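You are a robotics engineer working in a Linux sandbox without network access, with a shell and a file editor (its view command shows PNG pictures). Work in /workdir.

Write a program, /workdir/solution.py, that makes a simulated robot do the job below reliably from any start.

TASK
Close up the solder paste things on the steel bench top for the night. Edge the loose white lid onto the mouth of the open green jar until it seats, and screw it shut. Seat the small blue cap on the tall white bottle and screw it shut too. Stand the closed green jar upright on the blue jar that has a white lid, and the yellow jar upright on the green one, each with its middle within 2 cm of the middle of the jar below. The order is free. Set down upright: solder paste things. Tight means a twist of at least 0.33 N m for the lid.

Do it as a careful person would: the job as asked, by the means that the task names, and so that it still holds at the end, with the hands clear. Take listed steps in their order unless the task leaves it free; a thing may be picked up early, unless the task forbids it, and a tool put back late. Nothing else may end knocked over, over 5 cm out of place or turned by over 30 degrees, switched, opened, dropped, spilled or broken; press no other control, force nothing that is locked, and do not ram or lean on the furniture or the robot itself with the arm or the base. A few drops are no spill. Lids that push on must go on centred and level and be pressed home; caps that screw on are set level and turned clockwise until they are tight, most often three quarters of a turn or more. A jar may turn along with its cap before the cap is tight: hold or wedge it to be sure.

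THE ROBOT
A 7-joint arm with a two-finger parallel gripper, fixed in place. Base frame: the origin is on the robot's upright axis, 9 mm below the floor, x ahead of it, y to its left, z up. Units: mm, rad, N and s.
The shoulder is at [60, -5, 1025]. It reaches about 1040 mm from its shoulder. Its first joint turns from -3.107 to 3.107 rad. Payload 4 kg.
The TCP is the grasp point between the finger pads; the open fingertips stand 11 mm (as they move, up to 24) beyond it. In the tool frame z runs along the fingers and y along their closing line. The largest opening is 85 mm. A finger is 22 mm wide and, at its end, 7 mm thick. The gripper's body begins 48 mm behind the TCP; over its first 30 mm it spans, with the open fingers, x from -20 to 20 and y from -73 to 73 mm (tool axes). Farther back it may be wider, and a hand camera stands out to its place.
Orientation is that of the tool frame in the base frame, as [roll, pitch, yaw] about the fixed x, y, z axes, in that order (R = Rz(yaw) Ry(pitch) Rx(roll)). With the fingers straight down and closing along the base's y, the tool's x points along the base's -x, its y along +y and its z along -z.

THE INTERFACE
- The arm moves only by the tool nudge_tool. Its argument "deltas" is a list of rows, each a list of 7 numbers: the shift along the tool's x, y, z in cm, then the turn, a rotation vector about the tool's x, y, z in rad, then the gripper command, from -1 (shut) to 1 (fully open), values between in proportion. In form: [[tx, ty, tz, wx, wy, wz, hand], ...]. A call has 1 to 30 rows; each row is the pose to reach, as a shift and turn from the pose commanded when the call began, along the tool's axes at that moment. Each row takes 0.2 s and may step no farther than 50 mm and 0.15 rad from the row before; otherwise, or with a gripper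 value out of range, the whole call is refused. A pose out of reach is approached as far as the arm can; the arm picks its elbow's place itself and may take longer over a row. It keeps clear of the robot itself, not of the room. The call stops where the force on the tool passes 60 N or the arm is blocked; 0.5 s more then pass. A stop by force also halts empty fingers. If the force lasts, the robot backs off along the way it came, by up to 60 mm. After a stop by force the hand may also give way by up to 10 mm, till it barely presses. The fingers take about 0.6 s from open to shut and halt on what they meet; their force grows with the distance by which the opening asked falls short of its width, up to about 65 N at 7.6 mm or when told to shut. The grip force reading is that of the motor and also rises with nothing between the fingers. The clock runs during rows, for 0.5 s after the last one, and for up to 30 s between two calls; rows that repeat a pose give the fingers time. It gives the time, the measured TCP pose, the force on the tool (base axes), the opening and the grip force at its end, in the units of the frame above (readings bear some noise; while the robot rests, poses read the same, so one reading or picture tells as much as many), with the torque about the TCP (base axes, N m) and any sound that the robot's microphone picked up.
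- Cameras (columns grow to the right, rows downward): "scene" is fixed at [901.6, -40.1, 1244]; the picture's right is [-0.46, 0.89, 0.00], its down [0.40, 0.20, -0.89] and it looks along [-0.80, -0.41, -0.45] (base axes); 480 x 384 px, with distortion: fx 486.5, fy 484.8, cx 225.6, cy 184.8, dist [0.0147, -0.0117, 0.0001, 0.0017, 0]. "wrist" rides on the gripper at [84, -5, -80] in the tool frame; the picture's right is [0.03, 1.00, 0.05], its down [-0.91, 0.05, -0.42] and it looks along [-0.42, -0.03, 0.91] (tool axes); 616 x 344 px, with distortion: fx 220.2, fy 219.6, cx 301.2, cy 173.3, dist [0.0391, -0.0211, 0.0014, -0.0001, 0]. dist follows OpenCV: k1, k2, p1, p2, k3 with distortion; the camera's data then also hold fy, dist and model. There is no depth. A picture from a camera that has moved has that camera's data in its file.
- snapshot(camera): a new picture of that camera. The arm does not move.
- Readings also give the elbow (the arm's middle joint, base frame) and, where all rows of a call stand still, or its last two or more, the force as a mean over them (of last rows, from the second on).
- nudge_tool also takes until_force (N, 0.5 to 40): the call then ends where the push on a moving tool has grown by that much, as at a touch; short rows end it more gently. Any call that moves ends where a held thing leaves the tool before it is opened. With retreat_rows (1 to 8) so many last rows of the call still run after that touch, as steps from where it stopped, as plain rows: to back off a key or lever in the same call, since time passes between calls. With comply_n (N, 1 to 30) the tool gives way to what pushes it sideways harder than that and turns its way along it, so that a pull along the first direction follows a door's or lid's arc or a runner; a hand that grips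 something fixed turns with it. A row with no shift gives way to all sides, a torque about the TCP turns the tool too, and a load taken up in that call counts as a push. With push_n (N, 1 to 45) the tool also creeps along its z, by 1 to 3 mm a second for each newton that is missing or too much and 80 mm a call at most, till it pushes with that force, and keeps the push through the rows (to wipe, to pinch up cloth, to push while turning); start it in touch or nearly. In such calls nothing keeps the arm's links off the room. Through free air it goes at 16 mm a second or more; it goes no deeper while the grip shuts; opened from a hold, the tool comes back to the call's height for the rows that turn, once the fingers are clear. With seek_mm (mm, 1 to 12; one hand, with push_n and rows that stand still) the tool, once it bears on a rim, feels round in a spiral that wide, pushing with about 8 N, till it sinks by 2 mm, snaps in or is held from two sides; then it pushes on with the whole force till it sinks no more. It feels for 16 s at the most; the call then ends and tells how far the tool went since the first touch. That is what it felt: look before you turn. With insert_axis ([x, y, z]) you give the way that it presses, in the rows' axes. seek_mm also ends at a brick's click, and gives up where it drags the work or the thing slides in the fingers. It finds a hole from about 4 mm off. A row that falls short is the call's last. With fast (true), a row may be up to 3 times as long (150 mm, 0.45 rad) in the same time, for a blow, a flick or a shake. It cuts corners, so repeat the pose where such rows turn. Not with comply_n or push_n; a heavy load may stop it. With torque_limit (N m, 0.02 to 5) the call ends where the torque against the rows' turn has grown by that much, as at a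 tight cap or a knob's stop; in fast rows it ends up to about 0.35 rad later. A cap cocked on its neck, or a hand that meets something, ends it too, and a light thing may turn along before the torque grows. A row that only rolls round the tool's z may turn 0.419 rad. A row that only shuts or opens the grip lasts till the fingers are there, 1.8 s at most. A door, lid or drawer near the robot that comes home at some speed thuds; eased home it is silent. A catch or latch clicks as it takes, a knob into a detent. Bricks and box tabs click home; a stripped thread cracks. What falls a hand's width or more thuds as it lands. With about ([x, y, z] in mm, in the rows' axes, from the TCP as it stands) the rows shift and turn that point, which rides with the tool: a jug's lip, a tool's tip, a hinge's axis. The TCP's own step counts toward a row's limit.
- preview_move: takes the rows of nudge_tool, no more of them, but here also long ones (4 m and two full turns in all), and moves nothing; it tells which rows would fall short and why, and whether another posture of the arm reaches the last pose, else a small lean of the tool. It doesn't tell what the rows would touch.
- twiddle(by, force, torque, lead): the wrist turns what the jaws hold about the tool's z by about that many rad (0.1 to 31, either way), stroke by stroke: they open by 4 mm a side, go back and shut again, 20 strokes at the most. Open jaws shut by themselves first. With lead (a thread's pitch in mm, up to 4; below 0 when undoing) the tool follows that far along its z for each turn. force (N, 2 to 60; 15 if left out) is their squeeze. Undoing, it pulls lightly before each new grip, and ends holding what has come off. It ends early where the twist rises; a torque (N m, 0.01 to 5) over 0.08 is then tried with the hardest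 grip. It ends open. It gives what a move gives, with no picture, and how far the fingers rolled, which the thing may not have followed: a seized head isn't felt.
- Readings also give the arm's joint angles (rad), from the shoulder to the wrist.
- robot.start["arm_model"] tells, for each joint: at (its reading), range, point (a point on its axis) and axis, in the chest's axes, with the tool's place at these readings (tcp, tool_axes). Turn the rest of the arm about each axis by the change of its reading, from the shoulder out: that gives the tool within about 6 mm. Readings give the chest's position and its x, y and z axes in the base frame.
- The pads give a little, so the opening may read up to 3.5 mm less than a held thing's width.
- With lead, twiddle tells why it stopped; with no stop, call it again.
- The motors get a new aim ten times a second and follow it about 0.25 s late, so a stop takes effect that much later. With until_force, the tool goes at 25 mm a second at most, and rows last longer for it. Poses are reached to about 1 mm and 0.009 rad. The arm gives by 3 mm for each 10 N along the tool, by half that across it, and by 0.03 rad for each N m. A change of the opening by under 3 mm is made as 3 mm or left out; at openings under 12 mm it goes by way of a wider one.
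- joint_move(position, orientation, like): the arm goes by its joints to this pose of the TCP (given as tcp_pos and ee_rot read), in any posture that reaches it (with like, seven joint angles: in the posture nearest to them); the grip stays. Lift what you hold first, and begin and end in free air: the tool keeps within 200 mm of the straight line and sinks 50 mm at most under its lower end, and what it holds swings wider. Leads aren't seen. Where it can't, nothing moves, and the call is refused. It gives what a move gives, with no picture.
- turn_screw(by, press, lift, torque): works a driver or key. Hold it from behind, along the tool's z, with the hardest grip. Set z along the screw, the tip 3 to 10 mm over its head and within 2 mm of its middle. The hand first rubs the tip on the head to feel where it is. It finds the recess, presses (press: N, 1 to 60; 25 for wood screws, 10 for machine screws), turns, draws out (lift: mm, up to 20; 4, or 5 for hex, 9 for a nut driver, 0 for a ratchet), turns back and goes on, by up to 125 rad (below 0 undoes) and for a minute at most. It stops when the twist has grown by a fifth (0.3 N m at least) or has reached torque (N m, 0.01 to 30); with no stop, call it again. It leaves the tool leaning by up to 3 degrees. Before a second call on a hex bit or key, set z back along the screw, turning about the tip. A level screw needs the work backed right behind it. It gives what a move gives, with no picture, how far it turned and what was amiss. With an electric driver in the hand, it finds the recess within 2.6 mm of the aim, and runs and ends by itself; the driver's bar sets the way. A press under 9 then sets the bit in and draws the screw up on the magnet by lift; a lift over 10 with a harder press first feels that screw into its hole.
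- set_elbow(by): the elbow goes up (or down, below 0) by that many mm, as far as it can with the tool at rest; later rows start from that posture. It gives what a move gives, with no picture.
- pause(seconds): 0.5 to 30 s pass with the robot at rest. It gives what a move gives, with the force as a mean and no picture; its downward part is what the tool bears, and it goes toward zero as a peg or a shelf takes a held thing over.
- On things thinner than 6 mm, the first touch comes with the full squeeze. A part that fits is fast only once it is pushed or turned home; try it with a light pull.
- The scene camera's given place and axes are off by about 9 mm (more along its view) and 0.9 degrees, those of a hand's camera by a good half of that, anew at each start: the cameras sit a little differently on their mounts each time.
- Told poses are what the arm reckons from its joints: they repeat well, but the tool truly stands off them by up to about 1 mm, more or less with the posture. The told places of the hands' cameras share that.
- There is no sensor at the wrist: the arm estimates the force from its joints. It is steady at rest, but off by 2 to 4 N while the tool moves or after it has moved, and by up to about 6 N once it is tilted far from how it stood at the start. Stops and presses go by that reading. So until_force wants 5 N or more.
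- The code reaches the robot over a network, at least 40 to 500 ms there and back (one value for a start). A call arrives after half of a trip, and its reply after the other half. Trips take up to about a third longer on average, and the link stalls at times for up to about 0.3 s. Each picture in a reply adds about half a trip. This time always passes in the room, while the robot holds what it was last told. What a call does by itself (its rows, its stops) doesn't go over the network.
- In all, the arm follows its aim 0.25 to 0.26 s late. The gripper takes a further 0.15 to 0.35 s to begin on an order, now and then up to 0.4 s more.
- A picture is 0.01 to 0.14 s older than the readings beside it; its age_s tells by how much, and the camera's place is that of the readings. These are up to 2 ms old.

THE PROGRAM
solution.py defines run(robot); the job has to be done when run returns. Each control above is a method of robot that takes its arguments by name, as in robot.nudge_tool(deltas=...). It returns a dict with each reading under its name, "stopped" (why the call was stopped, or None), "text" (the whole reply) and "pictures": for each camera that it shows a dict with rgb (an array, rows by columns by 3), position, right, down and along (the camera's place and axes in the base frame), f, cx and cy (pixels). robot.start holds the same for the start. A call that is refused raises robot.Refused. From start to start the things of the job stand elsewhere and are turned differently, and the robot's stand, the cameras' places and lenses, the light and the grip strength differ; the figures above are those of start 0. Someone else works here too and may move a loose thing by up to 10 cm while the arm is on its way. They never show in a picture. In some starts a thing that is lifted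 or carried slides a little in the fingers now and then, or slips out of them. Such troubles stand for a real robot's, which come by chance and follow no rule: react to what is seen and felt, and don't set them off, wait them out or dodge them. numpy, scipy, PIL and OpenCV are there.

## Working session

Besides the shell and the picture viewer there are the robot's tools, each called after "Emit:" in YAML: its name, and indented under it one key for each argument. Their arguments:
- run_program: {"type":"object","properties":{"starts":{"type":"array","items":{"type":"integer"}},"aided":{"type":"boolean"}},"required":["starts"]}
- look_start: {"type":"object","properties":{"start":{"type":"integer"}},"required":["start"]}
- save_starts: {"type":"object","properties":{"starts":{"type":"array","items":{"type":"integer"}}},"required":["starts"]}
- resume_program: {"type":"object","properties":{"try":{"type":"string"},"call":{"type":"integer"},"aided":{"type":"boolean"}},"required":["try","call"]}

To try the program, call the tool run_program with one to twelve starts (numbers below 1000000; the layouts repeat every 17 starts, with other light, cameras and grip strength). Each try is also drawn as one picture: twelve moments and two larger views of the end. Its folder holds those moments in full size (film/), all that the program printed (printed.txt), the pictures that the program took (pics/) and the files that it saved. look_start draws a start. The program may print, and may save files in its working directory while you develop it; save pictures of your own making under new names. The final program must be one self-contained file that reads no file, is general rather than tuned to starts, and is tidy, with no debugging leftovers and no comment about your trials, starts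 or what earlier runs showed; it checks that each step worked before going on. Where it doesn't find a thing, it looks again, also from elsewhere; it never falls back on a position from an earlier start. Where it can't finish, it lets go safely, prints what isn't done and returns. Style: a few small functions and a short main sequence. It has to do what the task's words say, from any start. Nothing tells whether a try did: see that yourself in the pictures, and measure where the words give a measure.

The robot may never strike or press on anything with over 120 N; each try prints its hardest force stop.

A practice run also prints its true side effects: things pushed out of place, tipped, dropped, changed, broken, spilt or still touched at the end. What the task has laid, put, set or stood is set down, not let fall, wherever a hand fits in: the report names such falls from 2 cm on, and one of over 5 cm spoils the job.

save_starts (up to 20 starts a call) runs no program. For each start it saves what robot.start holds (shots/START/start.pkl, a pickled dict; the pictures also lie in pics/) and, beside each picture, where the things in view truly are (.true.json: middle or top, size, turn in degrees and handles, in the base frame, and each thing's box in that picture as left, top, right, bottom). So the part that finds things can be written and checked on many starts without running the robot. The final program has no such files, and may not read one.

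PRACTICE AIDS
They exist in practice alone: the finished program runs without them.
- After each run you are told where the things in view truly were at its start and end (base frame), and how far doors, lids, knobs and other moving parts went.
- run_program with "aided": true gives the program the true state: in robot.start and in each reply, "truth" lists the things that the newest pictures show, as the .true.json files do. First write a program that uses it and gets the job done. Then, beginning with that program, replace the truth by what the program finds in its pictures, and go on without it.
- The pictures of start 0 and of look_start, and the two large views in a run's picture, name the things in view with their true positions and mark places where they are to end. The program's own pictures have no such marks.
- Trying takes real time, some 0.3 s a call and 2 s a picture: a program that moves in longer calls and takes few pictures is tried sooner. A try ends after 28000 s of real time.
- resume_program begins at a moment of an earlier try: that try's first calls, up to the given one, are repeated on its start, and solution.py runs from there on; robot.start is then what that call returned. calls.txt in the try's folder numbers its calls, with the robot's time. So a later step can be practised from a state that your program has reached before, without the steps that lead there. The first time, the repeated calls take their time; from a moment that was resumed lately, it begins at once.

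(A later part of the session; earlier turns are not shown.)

Emit:
run_program:
  starts: [30,23,17,22,28,12]
  aided: true

```text
start 30: the program ran to its end; ended at 1263 s after 613 calls; force stops 0; side effects: old paste tipped; picture: runs/017_start30/film.png
truly, at the start (base frame, mm): solder paste jar middle [293.0, -652.0, 892.0], turned -13.0 degrees; alcohol bottle middle [25.0, -599.0, 961.0], turned 17.0 degrees; solder paste jar middle [381.0, -378.0, 892.0], turned 176.0 degrees; solder paste jar middle [522.0, -385.0, 892.0], turned -11.0 degrees; lid middle [118.0, -372.0, 865.0], turned -15.0 degrees
truly, at the end (base frame, mm): solder paste jar middle [381.0, -379.0, 972.0], turned -57.0 degrees; alcohol bottle middle [24.0, -596.0, 961.0], turned -24.0 degrees; solder paste jar middle [381.0, -378.0, 892.0], turned 176.0 degrees; lid middle [381.0, -379.0, 1006.0], turned -177.0 degrees; lid middle [381.0, -378.0, 926.0], turned 176.0 degrees; paste mixer start button middle [406.0, -577.0, 909.0], slid to -0.0 (shut 0.0, open 4.0); paste mixer time dial middle [511.0, -559.0, 902.0], turned to -0.0 degrees (shut 0.0, open 180.0); lid middle [24.0, -596.0, 1061.0], turned 108.0 degrees; paste mixer lid middle [527.0, -713.0, 1077.0], turned to -0.0 degrees (shut 0.0, open 85.0); viscometer power switch middle [71.0, -658.0, 902.0], turned to 0.0 degrees (shut 0.0, open 90.0); paste mixer power switch middle [618.0, -548.0, 902.0], turned to 0.0 degrees (shut 0.0, open 90.0); spatulas drawer middle [180.0, -467.0, 675.0], slid to 0.0 (shut 0.0, open 388.0)
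truly, parts that move: viscometer spindle turns from 0 (shut) to 360 (open) degrees: 0 at the start, 0 to 0 on the way, 0 at the end; viscometer head slides from 0 (shut) to 60 (open) mm: 0 at the start, 0 to 0 on the way, 0 at the end; viscometer power switch turns from 0 (shut) to 90 (open) degrees: 0 at the start, 0 to 0 on the way, 0 at the end; paste mixer start button slides from 0 (shut) to 4 (open) mm: -0 at the start, -0 to -0 on the way, -0 at the end; paste mixer lid turns from 0 (shut) to 85 (open) degrees: -0 at the start, -0 to -0 on the way, -0 at the end; paste mixer time dial turns from 0 (shut) to 180 (open) degrees: -0 at the start, -0 to -0 on the way, -0 at the end; spatulas drawer slides from 0 (shut) to 388 (open) mm: 0 at the start, 0 to 0 on the way, 0 at the end; paste mixer power switch turns from 0 (shut) to 90 (open) degrees: 0 at the start, 0 to 0 on the way, 0 at the end
The cap is screwed on with about 0.48 N m.
The lid is screwed on with about 0.54 N m.
The green jar stands on the blue jar, 1 mm off its middle.
Trouble: the yellow jar is not in the fingers.
Trouble: the yellow jar is not in the fingers.
Trouble: the yellow jar is not in the fingers.
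Trouble: the hand met something on its way.
Trouble: the hand met something on its way.
Trouble: the yellow jar was not found standing within reach.
Not done: standing the yellow jar on the green one.

start 23: the program ran to its end; ended at 540 s after 274 calls; force stops 0; side effects: none; picture: runs/017_start23/film.png
truly, at the start (base frame, mm): solder paste jar middle [371.0, -526.0, 905.0], turned 74.0 degrees; alcohol bottle middle [26.0, -441.0, 975.0], turned 114.0 degrees; solder paste jar middle [429.0, -331.0, 905.0], turned -178.0 degrees; solder paste jar middle [574.0, -332.0, 905.0], turned 8.0 degrees; lid middle [135.0, -326.0, 878.0], turned 38.0 degrees; lid middle [195.0, -474.0, 874.0], turned -8.0 degrees; lid middle [429.0, -331.0, 939.0], turned -178.0 degrees; viscometer spindle middle [76.0, -785.0, 1133.0], turned to 0.0 degrees (shut 0.0, open 360.0)
truly, at the end (base frame, mm): solder paste jar middle [430.0, -331.0, 986.0], turned 76.0 degrees; alcohol bottle middle [26.0, -439.0, 975.0], turned 96.0 degrees; solder paste jar middle [429.0, -331.0, 905.0], turned -178.0 degrees; solder paste jar middle [431.0, -331.0, 1068.0], turned 1.0 degrees; lid middle [431.0, -331.0, 1102.0], turned 1.0 degrees; lid middle [430.0, -331.0, 1021.0], turned 59.0 degrees; lid middle [429.0, -331.0, 939.0], turned -178.0 degrees; paste mixer start button middle [406.0, -605.0, 922.0], slid to -0.0 (shut 0.0, open 4.0); paste mixer time dial middle [513.0, -588.0, 916.0], turned to -0.0 degrees (shut 0.0, open 180.0); paste mixer lid middle [527.0, -744.0, 1092.0], turned to -0.0 degrees (shut 0.0, open 85.0); paste mixer power switch middle [620.0, -577.0, 916.0], turned to 0.0 degrees (shut 0.0, open 90.0); lid middle [26.0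, -439.0, 1076.0], turned 178.0 degrees
truly, parts that move: viscometer spindle turns from 0 (shut) to 360 (open) degrees: 0 at the start, 0 to 0 on the way, 0 at the end; viscometer power switch turns from 0 (shut) to 90 (open) degrees: 0 at the start, 0 to 0 on the way, 0 at the end; viscometer head slides from 0 (shut) to 60 (open) mm: 0 at the start, 0 to 0 on the way, 0 at the end; paste mixer start button slides from 0 (shut) to 4 (open) mm: -0 at the start, -0 to -0 on the way, -0 at the end; paste mixer time dial turns from 0 (shut) to 180 (open) degrees: -0 at the start, -0 to -0 on the way, -0 at the end; paste mixer lid turns from 0 (shut) to 85 (open) degrees: -0 at the start, -0 to -0 on the way, -0 at the end; spatulas drawer slides from 0 (shut) to 392 (open) mm: 0 at the start, 0 to 0 on the way, 0 at the end; paste mixer power switch turns from 0 (shut) to 90 (open) degrees: 0 at the start, 0 to 0 on the way, 0 at the end
The cap is screwed on with about 0.56 N m.
The lid is screwed on with about 0.55 N m.
The green jar stands on the blue jar, 1 mm off its middle.
The yellow jar stands on the green jar, 0 mm off its middle.

start 17: the program ran to its end; ended at 985 s after 602 calls; force stops 0; side effects: bench paste tipped; bench paste was dropped, not set down; picture: runs/017_start17/film.png
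truly, at the start (base frame, mm): solder paste jar middle [340.0, -525.0, 792.0], turned -172.0 degrees; alcohol bottle middle [17.0, -586.0, 853.0], turned 75.0 degrees; solder paste jar middle [429.0, -358.0, 792.0], turned 160.0 degrees; solder paste jar middle [542.0, -359.0, 792.0], turned -2.0 degrees; lid middle [174.0, -348.0, 768.0], turned 26.0 degrees; viscometer spindle middle [114.0, -748.0, 989.0], turned to 0.0 degrees (shut 0.0, open 360.0); lid middle [215.0, -458.0, 765.0], turned -28.0 degrees; viscometer head middle [116.0, -794.0, 1079.0], slid to 0.0 (shut 0.0, open 52.0)
truly, at the end (base frame, mm): solder paste jar middle [368.0, -441.0, 789.0], turned 96.0 degrees; alcohol bottle middle [16.0, -587.0, 853.0], turned 32.0 degrees; solder paste jar middle [429.0, -358.0, 792.0], turned 160.0 degrees; solder paste jar middle [542.0, -359.0, 792.0], turned -2.0 degrees; lid middle [338.0, -444.0, 789.0], turned 96.0 degrees; lid middle [429.0, -358.0, 822.0], turned 160.0 degrees; paste mixer start button middle [401.0, -593.0, 807.0], slid to -0.0 (shut 0.0, open 4.0); paste mixer time dial middle [494.0, -578.0, 801.0], turned to 0.0 degrees (shut 0.0, open 180.0); lid middle [16.0, -587.0, 940.0], turned 139.0 degrees; paste mixer lid middle [506.0, -714.0, 954.0], turned to -0.0 degrees (shut 0.0, open 85.0); lid middle [542.0, -359.0, 822.0], turned -2.0 degrees; viscometer power switch middle [106.0, -661.0, 801.0], turned to 0.0 degrees (shut 0.0, open 90.0); paste mixer power switch middle [587.0, -570.0, 801.0], turned to 0.0 degrees (shut 0.0, open 90.0); viscometer head middle [116.0, -794.0, 1079.0], slid to 0.0 (shut 0.0, open 52.0); spatulas drawer middle [204.0, -494.0, 602.0], slid to 0.0 (shut 0.0, open 340.0)
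truly, parts that move: viscometer spindle turns from 0 (shut) to 360 (open) degrees: 0 at the start, 0 to 0 on the way, 0 at the end; viscometer head slides from 0 (shut) to 52 (open) mm: 0 at the start, 0 to 0 on the way, 0 at the end; viscometer power switch turns from 0 (shut) to 90 (open) degrees: 0 at the start, 0 to 0 on the way, 0 at the end; paste mixer start button slides from 0 (shut) to 4 (open) mm: -0 at the start, -0 to -0 on the way, -0 at the end; paste mixer lid turns from 0 (shut) to 85 (open) degrees: -0 at the start, -0 to -0 on the way, -0 at the end; paste mixer time dial turns from 0 (shut) to 180 (open) degrees: 0 at the start, 0 to 0 on the way, 0 at the end; paste mixer power switch turns from 0 (shut) to 90 (open) degrees: 0 at the start, 0 to 0 on the way, 0 at the end; spatulas drawer slides from 0 (shut) to 340 (open) mm: 0 at the start, 0 to 0 on the way, 0 at the end
The cap is screwed on with about 0.43 N m.
The lid is screwed on with about 0.54 N m.
Trouble: the green jar is not in the fingers.
Trouble: the green jar is not in the fingers.
Trouble: the green jar is not in the fingers.
Trouble: the green jar is not in the fingers.
Trouble: the green jar is not in the fingers.
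Trouble: the green jar is not in the fingers.
Trouble: the green jar was not found standing within reach.
Not done: standing the green jar on the blue one.
Not done: standing the yellow jar on the green one.

start 22: the program ran to its end; ended at 686 s after 325 calls; force stops 0; side effects: none; picture: runs/017_start22/film.png
truly, at the start (base frame, mm): solder paste jar middle [283.0, -563.0, 805.0], turned -114.0 degrees; alcohol bottle middle [-16.0, -560.0, 867.0], turned 2.0 degrees; solder paste jar middle [315.0, -457.0, 805.0], turned 159.0 degrees; solder paste jar middle [436.0, -436.0, 805.0], turned 10.0 degrees; lid middle [315.0, -457.0, 835.0], turned 159.0 degrees; lid middle [436.0, -436.0, 835.0], turned 10.0 degrees; lid middle [42.0, -426.0, 781.0], turned -12.0 degrees
truly, at the end (base frame, mm): alcohol bottle middle [-16.0, -559.0, 867.0], turned -43.0 degrees; solder paste jar middle [315.0, -459.0, 949.0], turned 124.0 degrees; lid middle [315.0, -459.0, 980.0], turned 124.0 degrees; paste mixer start button middle [403.0, -619.0, 820.0], slid to -0.0 (shut 0.0, open 4.0); paste mixer lid middle [508.0, -744.0, 971.0], turned to -0.0 degrees (shut 0.0, open 85.0); viscometer spindle middle [106.0, -772.0, 1007.0], turned to 0.0 degrees (shut 0.0, open 360.0); viscometer head middle [107.0, -819.0, 1099.0], slid to 0.0 (shut 0.0, open 54.0); paste mixer time dial middle [498.0, -605.0, 814.0], turned to -0.0 degrees (shut 0.0, open 180.0); lid middle [-16.0, -559.0, 957.0], turned 113.0 degrees; viscometer power switch middle [100.0, -682.0, 814.0], turned to 0.0 degrees (shut 0.0, open 90.0); paste mixer power switch middle [593.0, -599.0, 814.0], turned to 0.0 degrees (shut 0.0, open 90.0)
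truly, parts that move: viscometer spindle turns from 0 (shut) to 360 (open) degrees: 0 at the start, 0 to 0 on the way, 0 at the end; viscometer head slides from 0 (shut) to 54 (open) mm: 0 at the start, 0 to 0 on the way, 0 at the end; viscometer power switch turns from 0 (shut) to 90 (open) degrees: 0 at the start, 0 to 0 on the way, 0 at the end; paste mixer start button slides from 0 (shut) to 4 (open) mm: -0 at the start, -0 to -0 on the way, -0 at the end; paste mixer time dial turns from 0 (shut) to 180 (open) degrees: -0 at the start, -0 to -0 on the way, -0 at the end; paste mixer lid turns from 0 (shut) to 85 (open) degrees: -0 at the start, -0 to -0 on the way, -0 at the end; spatulas drawer slides from 0 (shut) to 348 (open) mm: 0 at the start, 0 to 0 on the way, 0 at the end; tension gauge power switch turns from 0 (shut) to 90 (open) degrees: 0 at the start, 0 to 0 on the way, 0 at the end
The cap is screwed on with about 0.54 N m.
The lid is screwed on with about 0.45 N m.
The green jar stands on the blue jar, 1 mm off its middle.
Trouble: the yellow jar is not in the fingers.
The yellow jar stands on the green jar, 1 mm off its middle.

start 28: the program ran to its end; ended at 625 s after 344 calls; force stops 0; side effects: none; picture: runs/017_start28/film.png
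truly, at the start (base frame, mm): solder paste jar middle [717.0, -277.0, 868.0], turned -149.0 degrees; alcohol bottle middle [350.0, -417.0, 935.0], turned 40.0 degrees; solder paste jar middle [653.0, 13.0, 868.0], turned -130.0 degrees; solder paste jar middle [756.0, 128.0, 868.0], turned 60.0 degrees; lid middle [463.0, -178.0, 842.0], turned 23.0 degrees; viscometer spindle middle [664.0, -462.0, 1087.0], turned to 0.0 degrees (shut 0.0, open 360.0); viscometer power switch middle [588.0, -402.0, 878.0], turned to 0.0 degrees (shut 0.0, open 90.0); lid middle [595.0, -235.0, 838.0], turned 24.0 degrees; viscometer head middle [703.0, -496.0, 1187.0], slid to 0.0 (shut 0.0, open 58.0)
truly, at the end (base frame, mm): solder paste jar middle [800.0, -299.0, 868.0], turned -150.0 degrees; alcohol bottle middle [347.0, -417.0, 935.0], turned -7.0 degrees; solder paste jar middle [653.0, 13.0, 868.0], turned -130.0 degrees; solder paste jar middle [756.0, 128.0, 868.0], turned 60.0 degrees; lid middle [595.0, -235.0, 838.0], turned 24.0 degrees; paste mixer start button middle [757.0, -112.0, 884.0], slid to -0.0 (shut 0.0, open 4.0); viscometer power switch middle [588.0, -402.0, 878.0], turned to 0.0 degrees (shut 0.0, open 90.0); paste mixer lid middle [935.0, -119.0, 1048.0], turned to -0.0 degrees (shut 0.0, open 85.0); paste mixer time dial middle [816.0, -26.0, 878.0], turned to -0.0 degrees (shut 0.0, open 180.0); lid middle [653.0, 13.0, 901.0], turned -130.0 degrees; viscometer head middle [703.0, -496.0, 1187.0], slid to 0.0 (shut 0.0, open 58.0); spatulas drawer middle [527.0, -197.0, 657.0], slid to 0.0 (shut 0.0, open 378.0); lid middle [347.0, -417.0, 1033.0], turned 123.0 degrees; paste mixer power switch middle [880.0, 56.0, 878.0], turned to 0.0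 degrees (shut 0.0, open 90.0); lid middle [756.0, 128.0, 901.0], turned 60.0 degrees
truly, parts that move: viscometer spindle turns from 0 (shut) to 360 (open) degrees: 0 at the start, 0 to 0 on the way, 0 at the end; viscometer power switch turns from 0 (shut) to 90 (open) degrees: 0 at the start, 0 to 0 on the way, 0 at the end; viscometer head slides from 0 (shut) to 58 (open) mm: 0 at the start, 0 to 0 on the way, 0 at the end; paste mixer start button slides from 0 (shut) to 4 (open) mm: -0 at the start, -0 to -0 on the way, -0 at the end; paste mixer time dial turns from 0 (shut) to 180 (open) degrees: -0 at the start, -0 to -0 on the way, -0 at the end; paste mixer lid turns from 0 (shut) to 85 (open) degrees: -0 at the start, -0 to -0 on the way, -0 at the end; paste mixer power switch turns from 0 (shut) to 90 (open) degrees: 0 at the start, 0 to 0 on the way, 0 at the end; spatulas drawer slides from 0 (shut) to 378 (open) mm: 0 at the start, 0 to 0 on the way, 0 at the end
The cap is screwed on with about 0.76 N m.
Trouble: the open jar was not found standing within reach.
Not done: closing the green jar.
Not done: standing the green jar on the blue one.
Not done: standing the yellow jar on the green one.

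start 12: the program ran to its end; ended at 657 s after 363 calls; force stops 0; side effects: none; picture: runs/017_start12/film.png
truly, at the start (base frame, mm): solder paste jar middle [488.0, -274.0, 868.0], turned -116.0 degrees; alcohol bottle middle [318.0, -435.0, 936.0], turned 154.0 degrees; solder paste jar middle [572.0, -145.0, 868.0], turned -146.0 degrees; solder paste jar middle [676.0, -57.0, 868.0], turned 22.0 degrees; lid middle [325.0, -301.0, 841.0], turned -6.0 degrees; lid middle [467.0, -376.0, 838.0], turned -12.0 degrees; viscometer power switch middle [462.0, -537.0, 878.0], turned to 0.0 degrees (shut 0.0, open 90.0); viscometer spindle middle [525.0, -612.0, 1088.0], turned to 0.0 degrees (shut 0.0, open 360.0)
truly, at the end (base frame, mm): solder paste jar middle [573.0, -145.0, 946.0], turned -151.0 degrees; alcohol bottle middle [319.0, -436.0, 936.0], turned 108.0 degrees; solder paste jar middle [572.0, -145.0, 868.0], turned -146.0 degrees; solder paste jar middle [572.0, -145.0, 1025.0], turned -55.0 degrees; lid middle [572.0, -145.0, 1059.0], turned -55.0 degrees; lid middle [573.0, -145.0, 980.0], turned 58.0 degrees; lid middle [572.0, -145.0, 901.0], turned -146.0 degrees; paste mixer time dial middle [764.0, -214.0, 878.0], turned to -0.0 degrees (shut 0.0, open 180.0); paste mixer start button middle [689.0, -287.0, 884.0], slid to -0.0 (shut 0.0, open 4.0); paste mixer lid middle [862.0, -330.0, 1049.0], turned to -0.0 degrees (shut 0.0, open 85.0); paste mixer power switch middle [844.0, -147.0, 878.0], turned to 0.0 degrees (shut 0.0, open 90.0)
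truly, parts that move: viscometer power switch turns from 0 (shut) to 90 (open) degrees: 0 at the start, 0 to 0 on the way, 0 at the end; viscometer spindle turns from 0 (shut) to 360 (open) degrees: 0 at the start, 0 to 0 on the way, 0 at the end; viscometer head slides from 0 (shut) to 59 (open) mm: 0 at the start, 0 to 0 on the way, 0 at the end; paste mixer start button slides from 0 (shut) to 4 (open) mm: -0 at the start, -0 to -0 on the way, -0 at the end; paste mixer time dial turns from 0 (shut) to 180 (open) degrees: -0 at the start, -0 to -0 on the way, -0 at the end; paste mixer lid turns from 0 (shut) to 85 (open) degrees: -0 at the start, -0 to -0 on the way, -0 at the end; paste mixer power switch turns from 0 (shut) to 90 (open) degrees: 0 at the start, 0 to 0 on the way, 0 at the end; spatulas drawer slides from 0 (shut) to 380 (open) mm: 0 at the start, 0 to 0 on the way, 0 at the end
The cap is screwed on with about 0.76 N m.
The lid is screwed on with about 0.53 N m.
The green jar stands on the blue jar, 0 mm off its middle.
The yellow jar stands on the green jar, 1 mm off its middle.
```

```bash
cd /workdir; grep -n "" runs/017_start17/log.txt | sed -n '/The lid is screwed/,$p' | grep -v -e look_down_on -e 'search' -e sweep | cut -c1-190 | head -120
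```

```text
249:## The lid is screwed on with about 0.54 N m.
252:   TRUE 36 te jar [ 319. -500.  792.] tilt 0 rel [80.3 -5.7 98.8]
253:   TRUE 36 lid [ 319. -500.  822.] tilt 0 rel [80.2 -5.7 68.8]
254:   pinpoint green jar [ 319.5 -499.2  828.3] [-1.2 -0.8  0. ] err [-0.7  0.   3.3]
255:t483 stack>pick>grip 1 389.3 -461.7 891.1 | -1.77 0.000 0.005 F -0.2 -0.9 0.6 Tz -0.19 w 82.4 g 0.0 q7 -1.43 ez 1318 
256:t487 stack>pick>travel>move 10 318.3 -500.6 866.1 | -2.75 -0.002 0.002 F 1.1 -1.1 0.3 Tz -0.18 w 82.4 g 0.0 q7 -2.26 ez 1289 
257:t488 stack>pick>settle>move 1 319.3 -499.6 867.6 | -2.75 -0.002 0.002 F 0.9 -1.2 -1.6 Tz -0.15 w 82.4 g 0.0 q7 -2.27 ez 1290 
258:t489 stack>pick>settle>move 1 317.7 -499.5 865.9 | -2.75 0.004 -0.006 F -1.1 -1.7 0.2 Tz -0.08 w 82.4 g 0.1 q7 -2.27 ez 1288 
259:t490 stack>pick>settle>move 1 318.4 -500.8 866.3 | -2.75 -0.002 0.000 F 0.7 -1.3 -1.3 Tz -0.25 w 82.4 g 0.1 q7 -2.27 ez 1289 
260:   pic 37 stack>pick>look
261:   pinpoint green jar [ 318.3 -500.   828.3] [0.  0.4 0. ] err [-0.7  0.4  3.3]
262:t493 stack>pick>move 2 318.1 -499.5 808.7 | -2.75 -0.002 0.000 F -0.8 -2.3 -1.2 Tz -0.06 w 82.4 g 0.1 q7 -2.22 ez 1265 
263:t494 stack>pick>grip 1 318.6 -499.6 808.5 | -2.75 -0.004 0.000 F 0.2 -1.4 -1.7 Tz -0.15 w 59.9 g 2.5 q7 -2.22 ez 1264 
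264:## Trouble: the green jar is not in the fingers.
265:t496 free_hand>let_go>grip 1 318.4 -499.8 808.6 | -2.75 -0.004 0.000 F -0.3 -2.0 -1.2 Tz -0.16 w 79.9 g 0.0 q7 -2.22 ez 1264 
266:t497 free_hand>let_go>move 3 318.8 -500.0 871.4 | -2.75 -0.002 0.000 F -0.8 -1.0 -3.0 Tz -0.25 w 79.9 g 0.1 q7 -2.27 ez 1291 
267:t498 free_hand>let_go>grip 1 318.0 -499.8 870.8 | -2.75 -0.002 0.000 F 0.0 -1.2 -1.9 Tz -0.29 w 84.8 g 0.0 q7 -2.27 ez 1291 
270:   pinpoint green jar [ 318.6 -499.6  828.3] [-0.4  0.   0. ] err [-0.8  0.4  3.3]
271:t503 stack>pick>grip 1 390.4 -462.4 890.3 | -1.78 0.006 -0.002 F -2.2 -1.8 -0.6 Tz -0.01 w 84.8 g 0.0 q7 -1.45 ez 1318 
272:t507 stack>pick>travel>move 10 318.1 -500.5 866.2 | -2.75 -0.001 -0.002 F 0.4 -0.8 -1.2 Tz -0.13 w 84.8 g 0.1 q7 -2.27 ez 1289 
273:t508 stack>pick>settle>move 1 318.2 -499.0 867.6 | -2.75 0.002 -0.002 F 1.4 -0.7 -1.6 Tz -0.15 w 84.8 g 0.0 q7 -2.27 ez 1291 
274:t509 stack>pick>settle>move 1 318.1 -499.5 866.0 | -2.75 0.002 -0.002 F 0.8 -2.3 -0.9 Tz -0.09 w 84.8 g 0.0 q7 -2.27 ez 1290 
275:   pic 39 stack>pick>look
276:   pinpoint green jar [ 318.2 -499.6  828.3] [0. 0. 0.] err [-0.8  0.4  3.3]
277:t512 stack>pick>move 2 318.1 -499.9 808.5 | -2.75 -0.007 0.001 F -0.3 -3.2 0.5 Tz -0.13 w 84.8 g 0.0 q7 -2.22 ez 1265 
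278:t513 stack>pick>grip 1 318.2 -499.8 808.6 | -2.75 -0.007 0.001 F 0.1 -3.4 0.9 Tz -0.16 w 59.9 g 0.3 q7 -2.22 ez 1265 
279:## Trouble: the green jar is not in the fingers.
280:t514 free_hand>let_go>grip 1 318.2 -499.8 808.6 | -2.75 -0.007 0.001 F -0.3 -3.6 0.9 Tz -0.16 w 79.9 g 0.0 q7 -2.22 ez 1265 
281:t515 free_hand>let_go>move 3 318.2 -500.0 870.5 | -2.75 -0.007 0.001 F -0.7 -3.1 -1.6 Tz -0.27 w 79.9 g 0.1 q7 -2.27 ez 1292 
282:t516 free_hand>let_go>grip 1 318.2 -500.1 870.7 | -2.75 -0.007 0.001 F -0.6 -3.2 -1.5 Tz -0.27 w 84.8 g 0.0 q7 -2.27 ez 1292 
285:   pinpoint green jar [ 318.2 -499.8  828.3] [0. 0. 0.] err [0.2 0.2 3.3]
286:t522 stack>pick>grip 1 389.9 -462.6 890.2 | -1.77 -0.000 -0.002 F -1.4 -1.8 -0.6 Tz -0.07 w 84.8 g 0.0 q7 -1.44 ez 1318 
287:t526 stack>pick>travel>move 10 317.1 -500.0 866.4 | -2.75 0.000 0.000 F 2.3 -2.0 0.4 Tz -0.31 w 84.8 g 0.0 q7 -2.27 ez 1291 
288:t526 stack>pick>settle>move 1 319.3 -499.2 866.5 | -2.75 0.000 0.000 F -0.1 -0.7 -1.0 Tz -0.16 w 84.8 g 0.0 q7 -2.27 ez 1291 
289:t527 stack>pick>settle>move 1 317.5 -499.5 866.4 | -2.75 0.001 0.000 F 1.0 -2.1 0.3 Tz -0.28 w 84.8 g 0.0 q7 -2.27 ez 1291 
290:t528 stack>pick>settle>move 1 318.4 -500.5 866.7 | -2.76 0.001 0.000 F 0.8 -1.7 -0.1 Tz -0.23 w 84.8 g 0.2 q7 -2.28 ez 1290 
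291:   pic 41 stack>pick>look
292:   pinpoint green jar [ 318.2 -499.8  828.3] [0. 0. 0.] err [0.2 0.2 3.3]
293:t531 stack>pick>move 3 317.9 -499.9 807.8 | -2.75 0.000 0.002 F 0.3 -1.6 0.6 Tz -0.2 w 84.8 g 0.1 q7 -2.23 ez 1265 
294:t532 stack>pick>grip 1 317.8 -499.6 808.3 | -2.75 0.000 -0.000 F 0.1 -2.1 0.3 Tz -0.18 w 59.9 g 0.1 q7 -2.23 ez 1266 
295:## Trouble: the green jar is not in the fingers.
296:t534 free_hand>let_go>grip 1 317.8 -499.6 808.2 | -2.75 0.000 -0.000 F 0.0 -2.1 0.3 Tz -0.17 w 79.9 g 0.0 q7 -2.23 ez 1266 
297:t535 free_hand>let_go>move 3 318.2 -499.1 870.6 | -2.75 0.000 0.002 F -0.7 -1.7 -1.7 Tz -0.24 w 79.9 g 0.0 q7 -2.27 ez 1293 
298:t536 free_hand>let_go>grip 1 317.9 -500.2 870.9 | -2.75 0.000 0.002 F -0.6 -1.5 -1.6 Tz -0.21 w 84.8 g 0.1 q7 -2.27 ez 1293 
306:   pinpoint green jar [ 317.5 -500.   828.3] [0.4 0.  0. ] err [-0.1  0.   3.3]
307:t630 stack>pick>grip 1 376.4 -446.8 892.1 | -1.52 -0.002 0.000 F 0.2 -0.8 -0.7 Tz -0.04 w 84.8 g 0.0 q7 -1.80 ez 1330 
308:t634 stack>pick>travel>move 12 318.3 -500.2 866.6 | -2.75 0.000 0.003 F 0.8 -0.1 -0.3 Tz -0.24 w 84.8 g 0.1 q7 -2.85 ez 1329 
309:   pic 62 stack>pick>look
310:   pinpoint green jar [ 317.9 -500.   828.3] [0.4 0.  0. ] err [0.3 0.  3.3]
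311:t637 stack>pick>move 2 318.0 -499.7 808.5 | -2.75 0.000 0.002 F 0.1 -2.8 1.3 Tz -0.15 w 84.8 g 0.0 q7 -2.84 ez 1306 
312:t639 stack>pick>grip 1 318.1 -499.8 808.6 | -2.75 0.002 0.004 F -0.1 -2.9 1.2 Tz -0.14 w 59.9 g 0.0 q7 -2.84 ez 1306 
313:## Trouble: the green jar is not in the fingers.
314:t640 free_hand>let_go>grip 1 318.1 -499.8 808.6 | -2.75 0.002 0.004 F 0.0 -2.8 1.2 Tz -0.14 w 79.9 g 0.0 q7 -2.84 ez 1306 
315:t642 free_hand>let_go>move 3 317.8 -499.6 870.7 | -2.75 0.002 0.004 F -1.5 -1.7 -1.8 Tz -0.06 w 79.9 g 0.0 q7 -2.81 ez 1332 
316:t643 free_hand>let_go>grip 1 317.8 -499.7 870.9 | -2.75 0.002 0.004 F -1.5 -1.2 -2.4 Tz -0.09 w 84.8 g 0.0 q7 -2.81 ez 1332 
319:   pinpoint green jar [ 318.1 -499.8  828.3] [0. 0. 0.] err [0.1 0.2 3.3]
320:t648 stack>pick>grip 1 389.5 -462.9 890.0 | -1.77 -0.000 -0.004 F -1.3 -1.5 -0.4 Tz -0.24 w 84.8 g 0.1 q7 -1.99 ez 1324 
321:t652 stack>pick>travel>move 10 317.8 -499.8 866.1 | -2.75 -0.002 -0.002 F 1.6 -0.4 -0.9 Tz -0.06 w 84.8 g 0.1 q7 -2.81 ez 1329 
322:   pic 64 stack>pick>look
323:   pinpoint green jar [ 318.1 -499.8  828.3] [ 0.4 -0.4  0. ] err [ 0.5 -0.2  3.3]
324:t655 stack>pick>move 2 318.4 -499.3 807.9 | -2.75 -0.002 -0.004 F -0.2 -2.2 1.0 Tz -0.26 w 84.8 g 0.1 q7 -2.81 ez 1305 
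325:t656 stack>pick>grip 1 318.4 -499.5 808.3 | -2.75 -0.002 -0.002 F -0.7 -2.1 0.9 Tz -0.28 w 59.9 g 0.0 q7 -2.81 ez 1306 
326:## Trouble: the green jar is not in the fingers.
327:t657 free_hand>let_go>grip 1 318.4 -499.4 808.3 | -2.75 -0.002 -0.002 F -0.5 -1.8 0.7 Tz -0.28 w 79.9 g 0.0 q7 -2.81 ez 1306 
328:t659 free_hand>let_go>move 3 318.1 -499.3 871.1 | -2.75 -0.002 -0.002 F -0.7 0.3 -2.3 Tz -0.34 w 79.9 g 0.0 q7 -2.81 ez 1331 
329:t660 free_hand>let_go>grip 1 318.2 -499.6 870.1 | -2.75 0.000 -0.002 F -0.5 -0.3 -1.8 Tz -0.23 w 84.8 g 0.0 q7 -2.81 ez 1330 
338:   pinpoint green jar [ 317.5 -500.   828.3] [0.8 0.4 0. ] err [0.3 0.4 3.3]
339:t767 stack>pick>grip 1 241.4 -527.1 891.7 | 1.52 0.002 -0.004 F 0.2 -0.3 -0.2 Tz -0.2 w 84.8 g 0.1 q7 1.55 ez 1342 
340:t771 stack>pick>travel>move 12 318.0 -499.3 866.0 | 2.75 0.002 0.000 F -2.0 -2.2 -0.3 Tz -0.13 w 84.8 g 0.1 q7 2.58 ez 1324 
341:   pic 85 stack>pick>look
342:   pinpoint green jar [ 318.3 -499.6  828.3] [0. 0. 0.] err [0.3 0.4 3.3]
343:t774 stack>pick>move 2 318.5 -499.7 808.4 | 2.75 0.002 -0.002 F 1.9 -1.6 0.1 Tz -0.13 w 84.8 g 0.0 q7 2.56 ez 1301 
344:t776 stack>pick>grip 1 318.5 -499.9 808.7 | 2.75 0.001 -0.000 F 2.1 -0.6 1.7 Tz -0.11 w 61.6 g 19.5 q7 2.57 ez 1301 
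345:t777 stack>pick>move 1 318.4 -499.6 832.8 | 2.75 0.002 0.000 F -0.2 -1.4 -6.2 Tz -0.1 w 61.6 g 19.1 q7 2.57 ez 1311 
347:## Trouble: the green jar is not in the fingers.
348:t780 free_hand>let_go>grip 1 442.5 -438.2 889.3 | 2.58 -0.000 0.002 F -0.5 -2.4 1.5 Tz -0.28 w 78.8 g 0.1 q7 2.42 ez 1319 
349:t782 free_hand>let_go>move 3 442.3 -438.2 950.5 | 2.58 -0.000 0.002 F -0.6 -2.0 -1.2 Tz -0.16 w 78.8 g 0.0 q7 2.44 ez 1335 
350:t783 free_hand>let_go>grip 1 442.2 -438.2 950.5 | 2.58 -0.000 0.002 F -0.5 -1.9 -1.2 Tz -0.16 w 85.3 g 0.1 q7 2.44 ez 1335 
353:   TRUE 86 te jar [ 368. -441.  789.] tilt 90 rel [ 10.3 -31.6 101.6]
354:   TRUE 86 lid [ 338. -444.  789.] tilt 90 rel [-18.4 -40.6 101.5]
355:   pinpoint green jar [ 442.1 -438.4  828.3] None 
363:   pinpoint green jar [ 367.5 -435.   828.3] None 
370:   pinpoint green jar [ 367.5 -435.   828.3] None 
371:## Trouble: the green jar was not found standing within reach.
372:t982 free_hand>let_go>grip 1 295.8 -473.0 891.9 | 1.53 -0.002 0.005 F 0.7 -0.4 -1.3 Tz -0.04 w 85.3 g 0.0 q7 1.50 ez 1359 
373:t983 free_hand>let_go>move 3 295.3 -472.1 954.8 | 1.53 -0.004 0.003 F -0.3 -1.8 -2.3 Tz -0.08 w 85.3 g 0.0 q7 1.50 ez 1375 
374:t984 free_hand>let_go>grip 1 295.1 -472.4 954.3 | 1.53 -0.002 0.005 F 0.0 -1.6 -1.5 Tz -0.06 w 85.3 g 0.1 q7 1.50 ez 1375 
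375:t985 move 2 295.9 -472.5 1004.2 | 1.53 -0.004 0.003 F -0.7 -1.1 -2.2 Tz -0.12 w 85.3 g 0.0 q7 1.50 ez 1383 
376:## Not done: standing the green jar on the blue one.
377:## Not done: standing the yellow jar on the green one.
378:real 2313.8322422504425 cpu 91.188159804
```

```bash
cd /workdir; sed -n 345,347p runs/017_start17/log.txt | cut -c1-230; grep -n "" runs/017_start30/log.txt | sed -n '/stands on the blue/,$p' | grep -v -e look_down_on -e 'search' -e sweep -e settle -e ' pic '| cut -c1-200 | head -70
```

```text
t777 stack>pick>move 1 318.4 -499.6 832.8 | 2.75 0.002 0.000 F -0.2 -1.4 -6.2 Tz -0.1 w 61.6 g 19.1 q7 2.57 ez 1311 
t779 stack>locate>look_down_on>travel>move 7 442.1 -438.4 889.5 | 2.58 0.002 0.002 F -0.7 -0.5 -1.0 Tz -0.18 w 58.9 g 0.1 q7 2.42 ez 1319 stopped in row 7: the held thing left the tool; the commande
## Trouble: the green jar is not in the fingers.
298:## The green jar stands on the blue jar, 1 mm off its middle.
301:   pinpoint yellow jar [ 522.5 -385.   933.5] [-0.8  0.8  0. ] err [-0.3  0.8  3.5]
302:t692 stack>pick>grip 1 607.7 -374.1 991.3 | -2.35 0.002 -0.002 F 0.8 -1.5 -0.1 Tz 0.04 w 85.1 g 0.1 q7 -2.20 ez 1247 
303:t697 stack>pick>travel>move 7 521.3 -384.5 968.8 | -1.87 0.002 0.002 F 1.5 -0.2 0.4 Tz 0.29 w 85.1 g 0.1 q7 -1.63 ez 1318 
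305:   pinpoint yellow jar [ 521.7 -384.2  933.5] [-0.8  0.   0. ] err [-1.1  0.8  3.5]
306:t702 stack>pick>move 3 522.0 -383.9 906.1 | -1.87 0.000 0.000 F 0.7 0.1 0.0 Tz 0.4 w 85.1 g 0.1 q7 -1.61 ez 1303 
307:t703 stack>pick>grip 1 522.0 -384.2 906.6 | -1.88 0.002 0.000 F 1.4 -0.2 -0.5 Tz 0.32 w 68.5 g 5.2 q7 -1.61 ez 1304 
308:t704 stack>pick>move 1 521.5 -384.0 927.4 | -1.87 -0.002 0.000 F 2.3 -0.1 -5.3 Tz 0.12 w 68.5 g 5.4 q7 -1.62 ez 1309 
312:   TRUE 43 te jar [ 458. -341. 1057.] tilt 0 rel [ 0.6  0.1 14.7]
313:   TRUE 43 lid [ 458. -341. 1091.] tilt 0 rel [  0.5   0.1 -19.3]
314:   pinpoint green jar [ 381.2  -378.7  1014.25] [-0.4  0.4  0. ] err [-0.2   0.7   3.25]
315:t712 stack>set_down>lower>travel>move 1 457.4 -340.7 1090.9 | -1.91 -0.002 0.002 F 2.4 -1.7 -5.2 Tz 0.14 w 68.5 g 4.9 q7 -1.69 ez 1381 
316:t715 stack>set_down>lower>travel>move 9 381.2 -378.4 1092.7 | -2.75 -0.002 -0.002 F 0.9 -1.1 -5.4 Tz 0.13 w 68.5 g 5.2 q7 -2.44 ez 1387 
317:t717 stack>set_down>lower>move 2 381.3 -379.2 1064.3 | -2.75 0.001 -0.002 F -0.1 1.1 -3.3 Tz 0.21 w 67.8 g 3.6 q7 -2.42 ez 1385 stopped in row 2: the force on the tool changed by as much a
318:## Trouble: the yellow jar is not in the fingers.
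319:t719 free_hand>let_go>grip 1 381.4 -379.2 1065.1 | -2.75 -0.002 -0.000 F 0.4 0.5 0.9 Tz 0.09 w 84.8 g 0.0 q7 -2.42 ez 1385 
320:t721 free_hand>let_go>move 3 380.7 -378.3 1128.7 | -2.75 0.001 0.000 F 1.2 -0.6 0.7 Tz 0.14 w 84.8 g 0.1 q7 -2.45 ez 1388 
321:t722 free_hand>let_go>grip 1 380.8 -378.3 1128.2 | -2.75 -0.002 -0.002 F 0.9 -0.5 1.0 Tz 0.16 w 84.8 g 0.1 q7 -2.45 ez 1387 
325:   TRUE 44 te jar [ 381. -379. 1053.] tilt 0 rel [ 85.7   6.7 100.4]
326:   TRUE 44 lid [ 381. -379. 1087.] tilt 0 rel [85.7  6.7 66.4]
327:   pinpoint yellow jar [ 381.3  -379.2  1095.01] [-0.8  0.8  0. ] err [-0.5   0.6   4.01]
328:t729 stack>pick>grip 1 463.0 -404.2 1153.5 | -2.58 0.002 0.002 F 2.4 0.3 2.0 Tz 0.12 w 84.8 g 0.1 q7 -2.41 ez 1328 
329:t734 stack>pick>travel>move 5 380.5 -378.2 1130.8 | -2.75 -0.002 0.000 F 2.2 -0.6 2.3 Tz 0.26 w 84.8 g 0.1 q7 -2.46 ez 1388 
330:t737 stack>pick>move 3 380.8 -378.2 1067.3 | -2.75 -0.002 -0.002 F 0.4 -1.8 0.1 Tz 0.31 w 84.8 g 0.1 q7 -2.43 ez 1386 
331:t739 stack>pick>grip 1 380.6 -378.4 1067.7 | -2.75 -0.002 0.000 F -0.1 -1.7 0.6 Tz 0.34 w 67.8 g 0.4 q7 -2.43 ez 1386 
332:## Trouble: the yellow jar is not in the fingers.
333:t741 free_hand>let_go>grip 1 380.6 -378.4 1067.7 | -2.75 -0.002 -0.002 F 0.1 -1.4 0.3 Tz 0.35 w 84.8 g 0.0 q7 -2.43 ez 1386 
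334:t742 free_hand>let_go>move 3 380.9 -378.0 1129.8 | -2.75 -0.001 0.000 F 1.7 0.0 2.1 Tz 0.18 w 84.8 g 0.1 q7 -2.46 ez 1388 
335:t744 free_hand>let_go>grip 1 380.9 -378.0 1129.8 | -2.75 -0.002 -0.002 F 1.5 0.1 2.3 Tz 0.19 w 84.8 g 0.0 q7 -2.46 ez 1388 
338:   pinpoint yellow jar [ 380.6  -378.4  1095.01] [ 0.  -0.4  0. ] err [-0.4  -0.8   4.01]
339:t750 stack>pick>grip 1 462.4 -403.1 1153.1 | -2.58 0.002 -0.003 F 1.0 0.9 0.4 Tz 0.3 w 84.8 g 0.0 q7 -2.41 ez 1328 
340:t754 stack>pick>travel>move 5 380.5 -378.2 1130.3 | -2.75 -0.001 0.002 F 1.4 0.6 -0.1 Tz 0.16 w 84.8 g 0.1 q7 -2.47 ez 1389 
341:t758 stack>pick>move 3 380.8 -378.9 1067.7 | -2.75 -0.001 0.000 F 1.5 -0.3 2.6 Tz 0.47 w 84.8 g 0.0 q7 -2.44 ez 1387 
342:t760 stack>pick>grip 1 380.6 -379.1 1068.2 | -2.75 -0.001 0.002 F 1.7 0.0 2.7 Tz 0.5 w 67.8 g 0.2 q7 -2.44 ez 1387 
343:## Trouble: the yellow jar is not in the fingers.
344:t761 free_hand>let_go>grip 1 380.6 -379.1 1068.2 | -2.75 -0.001 0.002 F 1.7 0.0 2.6 Tz 0.5 w 84.8 g 0.0 q7 -2.44 ez 1387 
345:t763 free_hand>let_go>move 3 380.0 -379.4 1129.5 | -2.75 0.002 0.002 F 1.0 0.9 -0.1 Tz 0.12 w 84.8 g 0.1 q7 -2.46 ez 1389 
346:t764 free_hand>let_go>grip 1 380.1 -379.3 1129.1 | -2.75 -0.001 0.002 F 0.7 1.0 0.1 Tz 0.12 w 84.8 g 0.0 q7 -2.46 ez 1388 
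351:## Trouble: the hand met something on its way.
352:t886 free_hand>let_go>grip 1 429.3 -311.8 1009.6 | -1.55 0.011 -0.025 F 1.6 1.3 3.0 Tz 0.1 w 84.8 g 0.1 q7 -1.48 ez 1405 
353:t887 free_hand>let_go>move 3 429.7 -310.9 1071.2 | -1.55 0.011 -0.021 F 0.4 1.9 1.0 Tz 0.19 w 84.8 g 0.0 q7 -1.48 ez 1410 
354:t889 free_hand>let_go>grip 1 429.5 -310.6 1070.8 | -1.55 0.011 -0.021 F 0.1 1.4 1.3 Tz 0.22 w 84.8 g 0.0 q7 -1.48 ez 1411 
356:## Trouble: the hand met something on its way.
357:t894 free_hand>let_go>grip 1 437.3 -314.9 1010.3 | -1.55 0.004 -0.012 F 1.6 2.1 5.5 Tz 0.34 w 84.8 g 0.2 q7 -1.46 ez 1401 
358:t896 free_hand>let_go>move 3 436.4 -314.9 1070.3 | -1.55 0.002 0.000 F 1.0 0.8 0.5 Tz 0.16 w 84.8 g 0.0 q7 -1.45 ez 1406 
359:t897 free_hand>let_go>grip 1 436.5 -314.8 1069.8 | -1.55 0.002 0.000 F 0.9 0.9 0.5 Tz 0.16 w 84.8 g 0.0 q7 -1.45 ez 1406 
361:   TRUE 65 te jar [ 387. -383. 1053.] tilt 0 rel [-492.7 -365.4    7.9]
362:   TRUE 69 lid [ 388. -383. 1087.] tilt 0 rel [-376.9 -125.3   86.9]
366:   TRUE 84 te jar [ 744. -542.  889.] tilt 90 rel [321.6 328.4 103.6]
367:   TRUE 84 lid [ 713. -528.  889.] tilt 90 rel [301.4 301.  103.5]
368:   pinpoint yellow jar [ 380.6 -379.1  933.5] None 
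374:   pinpoint yellow jar [ 380.6 -379.1  933.5] None 
380:   pinpoint yellow jar [ 380.6 -379.1  933.5] None 
381:## Trouble: the yellow jar was not found standing within reach.
382:t1258 free_hand>let_go>grip 1 303.0 -415.1 992.4 | 1.54 -0.000 -0.002 F 0.1 -0.8 3.6 Tz 0.32 w 84.8 g 0.1 q7 1.91 ez 1385 
383:t1260 free_hand>let_go>move 3 302.8 -415.4 1053.3 | 1.54 -0.000 -0.004 F -0.8 -1.3 0.5 Tz 0.12 w 84.8 g 0.0 q7 1.87 ez 1393 
384:t1261 free_hand>let_go>grip 1 302.8 -415.4 1053.4 | 1.54 -0.000 -0.004 F -0.9 -1.4 0.5 Tz 0.12 w 84.8 g 0.1 q7 1.87 ez 1393 
385:t1263 move 2 303.1 -415.3 1103.5 | 1.54 -0.000 -0.002 F 1.8 1.3 0.2 Tz 0.16 w 84.8 g 0.1 q7 1.84 ez 1396 
386:## Not done: standing the yellow jar on the green one.
387:real 2626.5596075057983 cpu 90.179586761
```

```bash
cd /workdir; grep -n "" runs/017_start22/log.txt | sed -n '/stands on the blue/,$p' | grep -v -e look_down_on -e 'search' -e sweep -e settle -e ' pic '| cut -c1-200 | head -32; echo; grep -n "" runs/017_start28/log.txt | sed -n '/cap is screwed/,$p' | grep -v -e look_down_on  -e sweep -e settle | cut -c1-200 | head -40
```

```text
263:## The green jar stands on the blue jar, 1 mm off its middle.
266:   pinpoint yellow jar [ 435.  -435.   842.6] [ 0.8 -1.2  0. ] err [-0.2 -0.2  3.6]
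267:t607 stack>pick>grip 1 447.1 -517.5 943.2 | 2.57 -0.006 0.002 F -1.1 1.0 0.7 Tz -0.02 w 85.1 g 0.2 q7 2.42 ez 1272 
268:t613 stack>pick>travel>move 23 448.0 -448.9 877.2 | 0.12 -0.005 0.302 F 0.2 -0.7 0.6 Tz 0.06 w 85.1 g 0.0 q7 0.13 ez 1218 
273:   pinpoint yellow jar [ 435.8 -436.2  842.6] [-0.4  0.8  0. ] err [-0.6  0.6  3.6]
274:t620 stack>pick>move 3 435.6 -435.6 821.2 | 0.12 0.003 0.304 F -1.4 -0.1 1.2 Tz -0.08 w 85.1 g 0.1 q7 0.13 ez 1223 
275:t622 stack>pick>grip 1 435.8 -435.9 821.7 | 0.12 0.002 0.304 F -0.7 0.3 0.8 Tz -0.04 w 62.3 g 18.9 q7 0.13 ez 1223 
276:t624 stack>pick>move 1 441.6 -441.3 845.6 | 0.12 -0.002 0.293 F 1.5 -0.1 0.6 Tz -0.04 w 60.8 g 0.2 q7 0.13 ez 1226 stopped in row 1: the held thing left the tool; the commande
277:## Trouble: the yellow jar is not in the fingers.
278:t625 free_hand>let_go>grip 1 441.6 -441.3 845.6 | 0.12 -0.002 0.295 F 1.4 -0.1 0.6 Tz -0.05 w 80.9 g 0.0 q7 0.13 ez 1226 
279:t627 free_hand>let_go>move 3 455.2 -453.3 905.1 | 0.12 -0.002 0.293 F 0.0 1.3 0.9 Tz 0.02 w 80.9 g 0.0 q7 0.13 ez 1213 
280:t628 free_hand>let_go>grip 1 455.0 -453.5 905.3 | 0.12 -0.002 0.293 F 0.0 1.2 0.7 Tz 0.03 w 85.1 g 0.0 q7 0.13 ez 1213 
284:   TRUE 40 te jar [ 443. -440.  805.] tilt 0 rel [ 85.1  -5.8 139.1]
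285:   TRUE 40 lid [ 443. -440.  835.] tilt 0 rel [ 85.1  -5.7 109.1]
286:   pinpoint yellow jar [ 441.6 -441.3  842.6] [2.  1.6 0. ] err [0.6 0.3 3.6]
287:t638 stack>pick>grip 1 433.2 -524.7 944.0 | 2.34 -0.004 0.000 F -0.9 1.1 0.1 Tz -0.09 w 85.1 g 0.1 q7 2.23 ez 1278 
288:t643 stack>pick>travel>move 19 459.0 -445.0 908.9 | 0.49 -0.001 0.307 F -0.6 0.2 1.2 Tz -0.06 w 85.1 g 0.1 q7 0.47 ez 1229 
289:t646 stack>pick>travel>move 2 460.2 -445.5 878.6 | 0.48 -0.001 0.298 F -1.0 -0.3 1.1 Tz 0.02 w 85.1 g 0.1 q7 0.45 ez 1225 
291:   pinpoint yellow jar [ 443.6 -439.7  842.6] [-0.8  0.   0. ] err [-0.2  0.3  3.6]
292:t650 stack>pick>move 3 443.3 -439.7 821.8 | 0.50 -0.001 0.298 F -0.2 0.6 0.7 Tz 0.01 w 85.1 g 0.1 q7 0.45 ez 1226 
293:t651 stack>pick>grip 1 443.8 -439.9 821.9 | 0.50 -0.001 0.298 F -1.2 1.1 0.9 Tz -0.04 w 62.7 g 19.2 q7 0.45 ez 1226 
294:t652 stack>pick>move 1 450.8 -442.4 845.0 | 0.49 -0.001 0.298 F -1.0 0.2 -4.5 Tz 0.0 w 62.7 g 19.9 q7 0.45 ez 1227 
298:   TRUE 42 te jar [ 250. -413. 1001.] tilt 17 rel [ 3.9  0.1 16.3]
299:   TRUE 42 lid [ 243. -408. 1030.] tilt 17 rel [ -4.9   0.5 -12.7]
300:   pinpoint green jar [ 315.8  -457.9   915.49] [ 0.  -0.4  0. ] err [ 0.8  -0.3   3.49]
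301:t662 stack>set_down>lower>travel>move 1 246.9 -410.3 1028.0 | 0.46 0.004 0.005 F -1.9 0.6 -5.8 Tz 0.0 w 62.7 g 19.6 q7 0.51 ez 1418 
302:t666 stack>set_down>lower>travel>move 20 291.6 -414.7 1028.2 | 2.75 0.000 0.307 F -0.3 1.3 -5.9 Tz -0.19 w 62.7 g 19.6 q7 2.48 ez 1433 
303:t670 stack>set_down>lower>travel>move 3 315.8 -458.1 992.0 | 2.75 -0.003 0.298 F -1.5 1.3 -5.4 Tz 0.18 w 62.7 g 20.0 q7 2.46 ez 1413 
304:t672 stack>set_down>lower>move 2 315.7 -458.4 966.8 | 2.75 0.002 0.300 F -0.5 0.5 -2.4 Tz 0.12 w 62.7 g 20.3 q7 2.43 ez 1409 stopped in row 2: the force on the tool changed by as much a
306:   TRUE 43 te jar [ 315. -459.  949.] tilt 0 rel [ 4.8 -0.7 17.2]
307:   TRUE 43 lid [ 315. -459.  980.] tilt 0 rel [ -4.4  -0.8 -12.5]
308:   rim_rise -18 err [  0.7    0.6  -14.25]

164:## The cap is screwed on with about 0.76 N m.
168:   TRUE 32 te jar [ 800. -299.  868.] tilt 0 rel [163.  -25.6  83.1]
169:   TRUE 32 bottle [ 347. -417.  935.] tilt 0 rel [-170.9  302.5   16.3]
170:   TRUE 32 lid [ 347. -417. 1033.] tilt 0 rel [-171.1  302.3  -81.7]
171:   pinpoint open jar [ 717.5  -277.5   904.43] None 
173:   search yellow jar 0.94 [755.   127.5  829.54] err [-1.  -0.5  3.1]
174:   search blue jar 0.93 [652.5   12.5  829.54] err [-0.5 -0.5  3.1]
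175:   search open jar 0.82 [ 800.   -300.    829.54] err [ 0.   -1.   -0.57]
176:   search capped bottle 0.83 [ 347.5  -417.5   829.54] err [ 0.5  -0.5   3.22]
177:   search lid 0.97 [ 592.5  -235.    829.54] 
182:   pinpoint open jar [ 800.   -300.    904.43] [0.  1.6 0. ] err [ 0.    0.6  -0.57]
187:   pinpoint open jar [ 800.   -298.4   904.43] [ 0.  -0.4  0. ] err [ 0.    0.2  -0.57]
192:   pinpoint open jar [ 800.   -298.8   904.43] [0. 0. 0.] err [ 0.    0.2  -0.57]
194:   search yellow jar 0.95 [755.   127.5  829.54] err [-1.  -0.5  3.1]
195:   search blue jar 0.96 [652.5   12.5  829.54] err [-0.5 -0.5  3.1]
196:   search open jar 0.86 [ 800.   -300.    829.54] err [ 0.   -1.   -0.57]
197:   search capped bottle 0.81 [ 347.5  -417.5   829.54] err [ 0.5  -0.5   3.22]
198:   search lid 0.97 [ 595.   -235.    829.54] 
203:   pinpoint open jar [ 800.   -300.    904.43] [0.  1.2 0. ] err [ 0.    0.2  -0.57]
208:   pinpoint open jar [ 800.   -298.8   904.43] [0. 0. 0.] err [ 0.    0.2  -0.57]
213:   pinpoint open jar [ 800.   -298.8   904.43] [-0.4  0.   0. ] err [-0.4   0.2  -0.57]
214:## Trouble: the open jar was not found standing within reach.
215:t621 free_hand>let_go>grip 1 696.8 -270.8 969.7 | 0.14 0.001 -0.007 F -0.2 1.1 0.9 Tz 0.02 w 84.9 g 0.0 q7 0.15 ez 1176 
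216:t622 free_hand>let_go>move 3 695.2 -270.5 977.4 | 0.14 -0.002 -0.010 F -0.3 0.6 1.1 Tz -0.15 w 84.9 g 0.0 q7 0.15 ez 1182  out of reach, approached as far as the arm can: row 1 (row 1: joint 4 at 
217:t623 free_hand>let_go>grip 1 695.1 -270.5 976.9 | 0.14 -0.002 -0.010 F -0.3 0.5 1.1 Tz -0.15 w 84.9 g 0.1 q7 0.15 ez 1181 
218:t625 move 2 694.0 -270.0 983.4 | 0.14 -0.002 -0.016 F -0.8 0.8 0.8 Tz -0.09 w 84.9 g 0.0 q7 0.15 ez 1182  out of reach, approached as far as the arm can: row 1 (row 1: joint 4 at its end (1 is at 
219:## Not done: closing the green jar.
220:## Not done: standing the green jar on the blue one.
221:## Not done: standing the yellow jar on the green one.
222:real 1359.3708457946777 cpu 84.064170763
```

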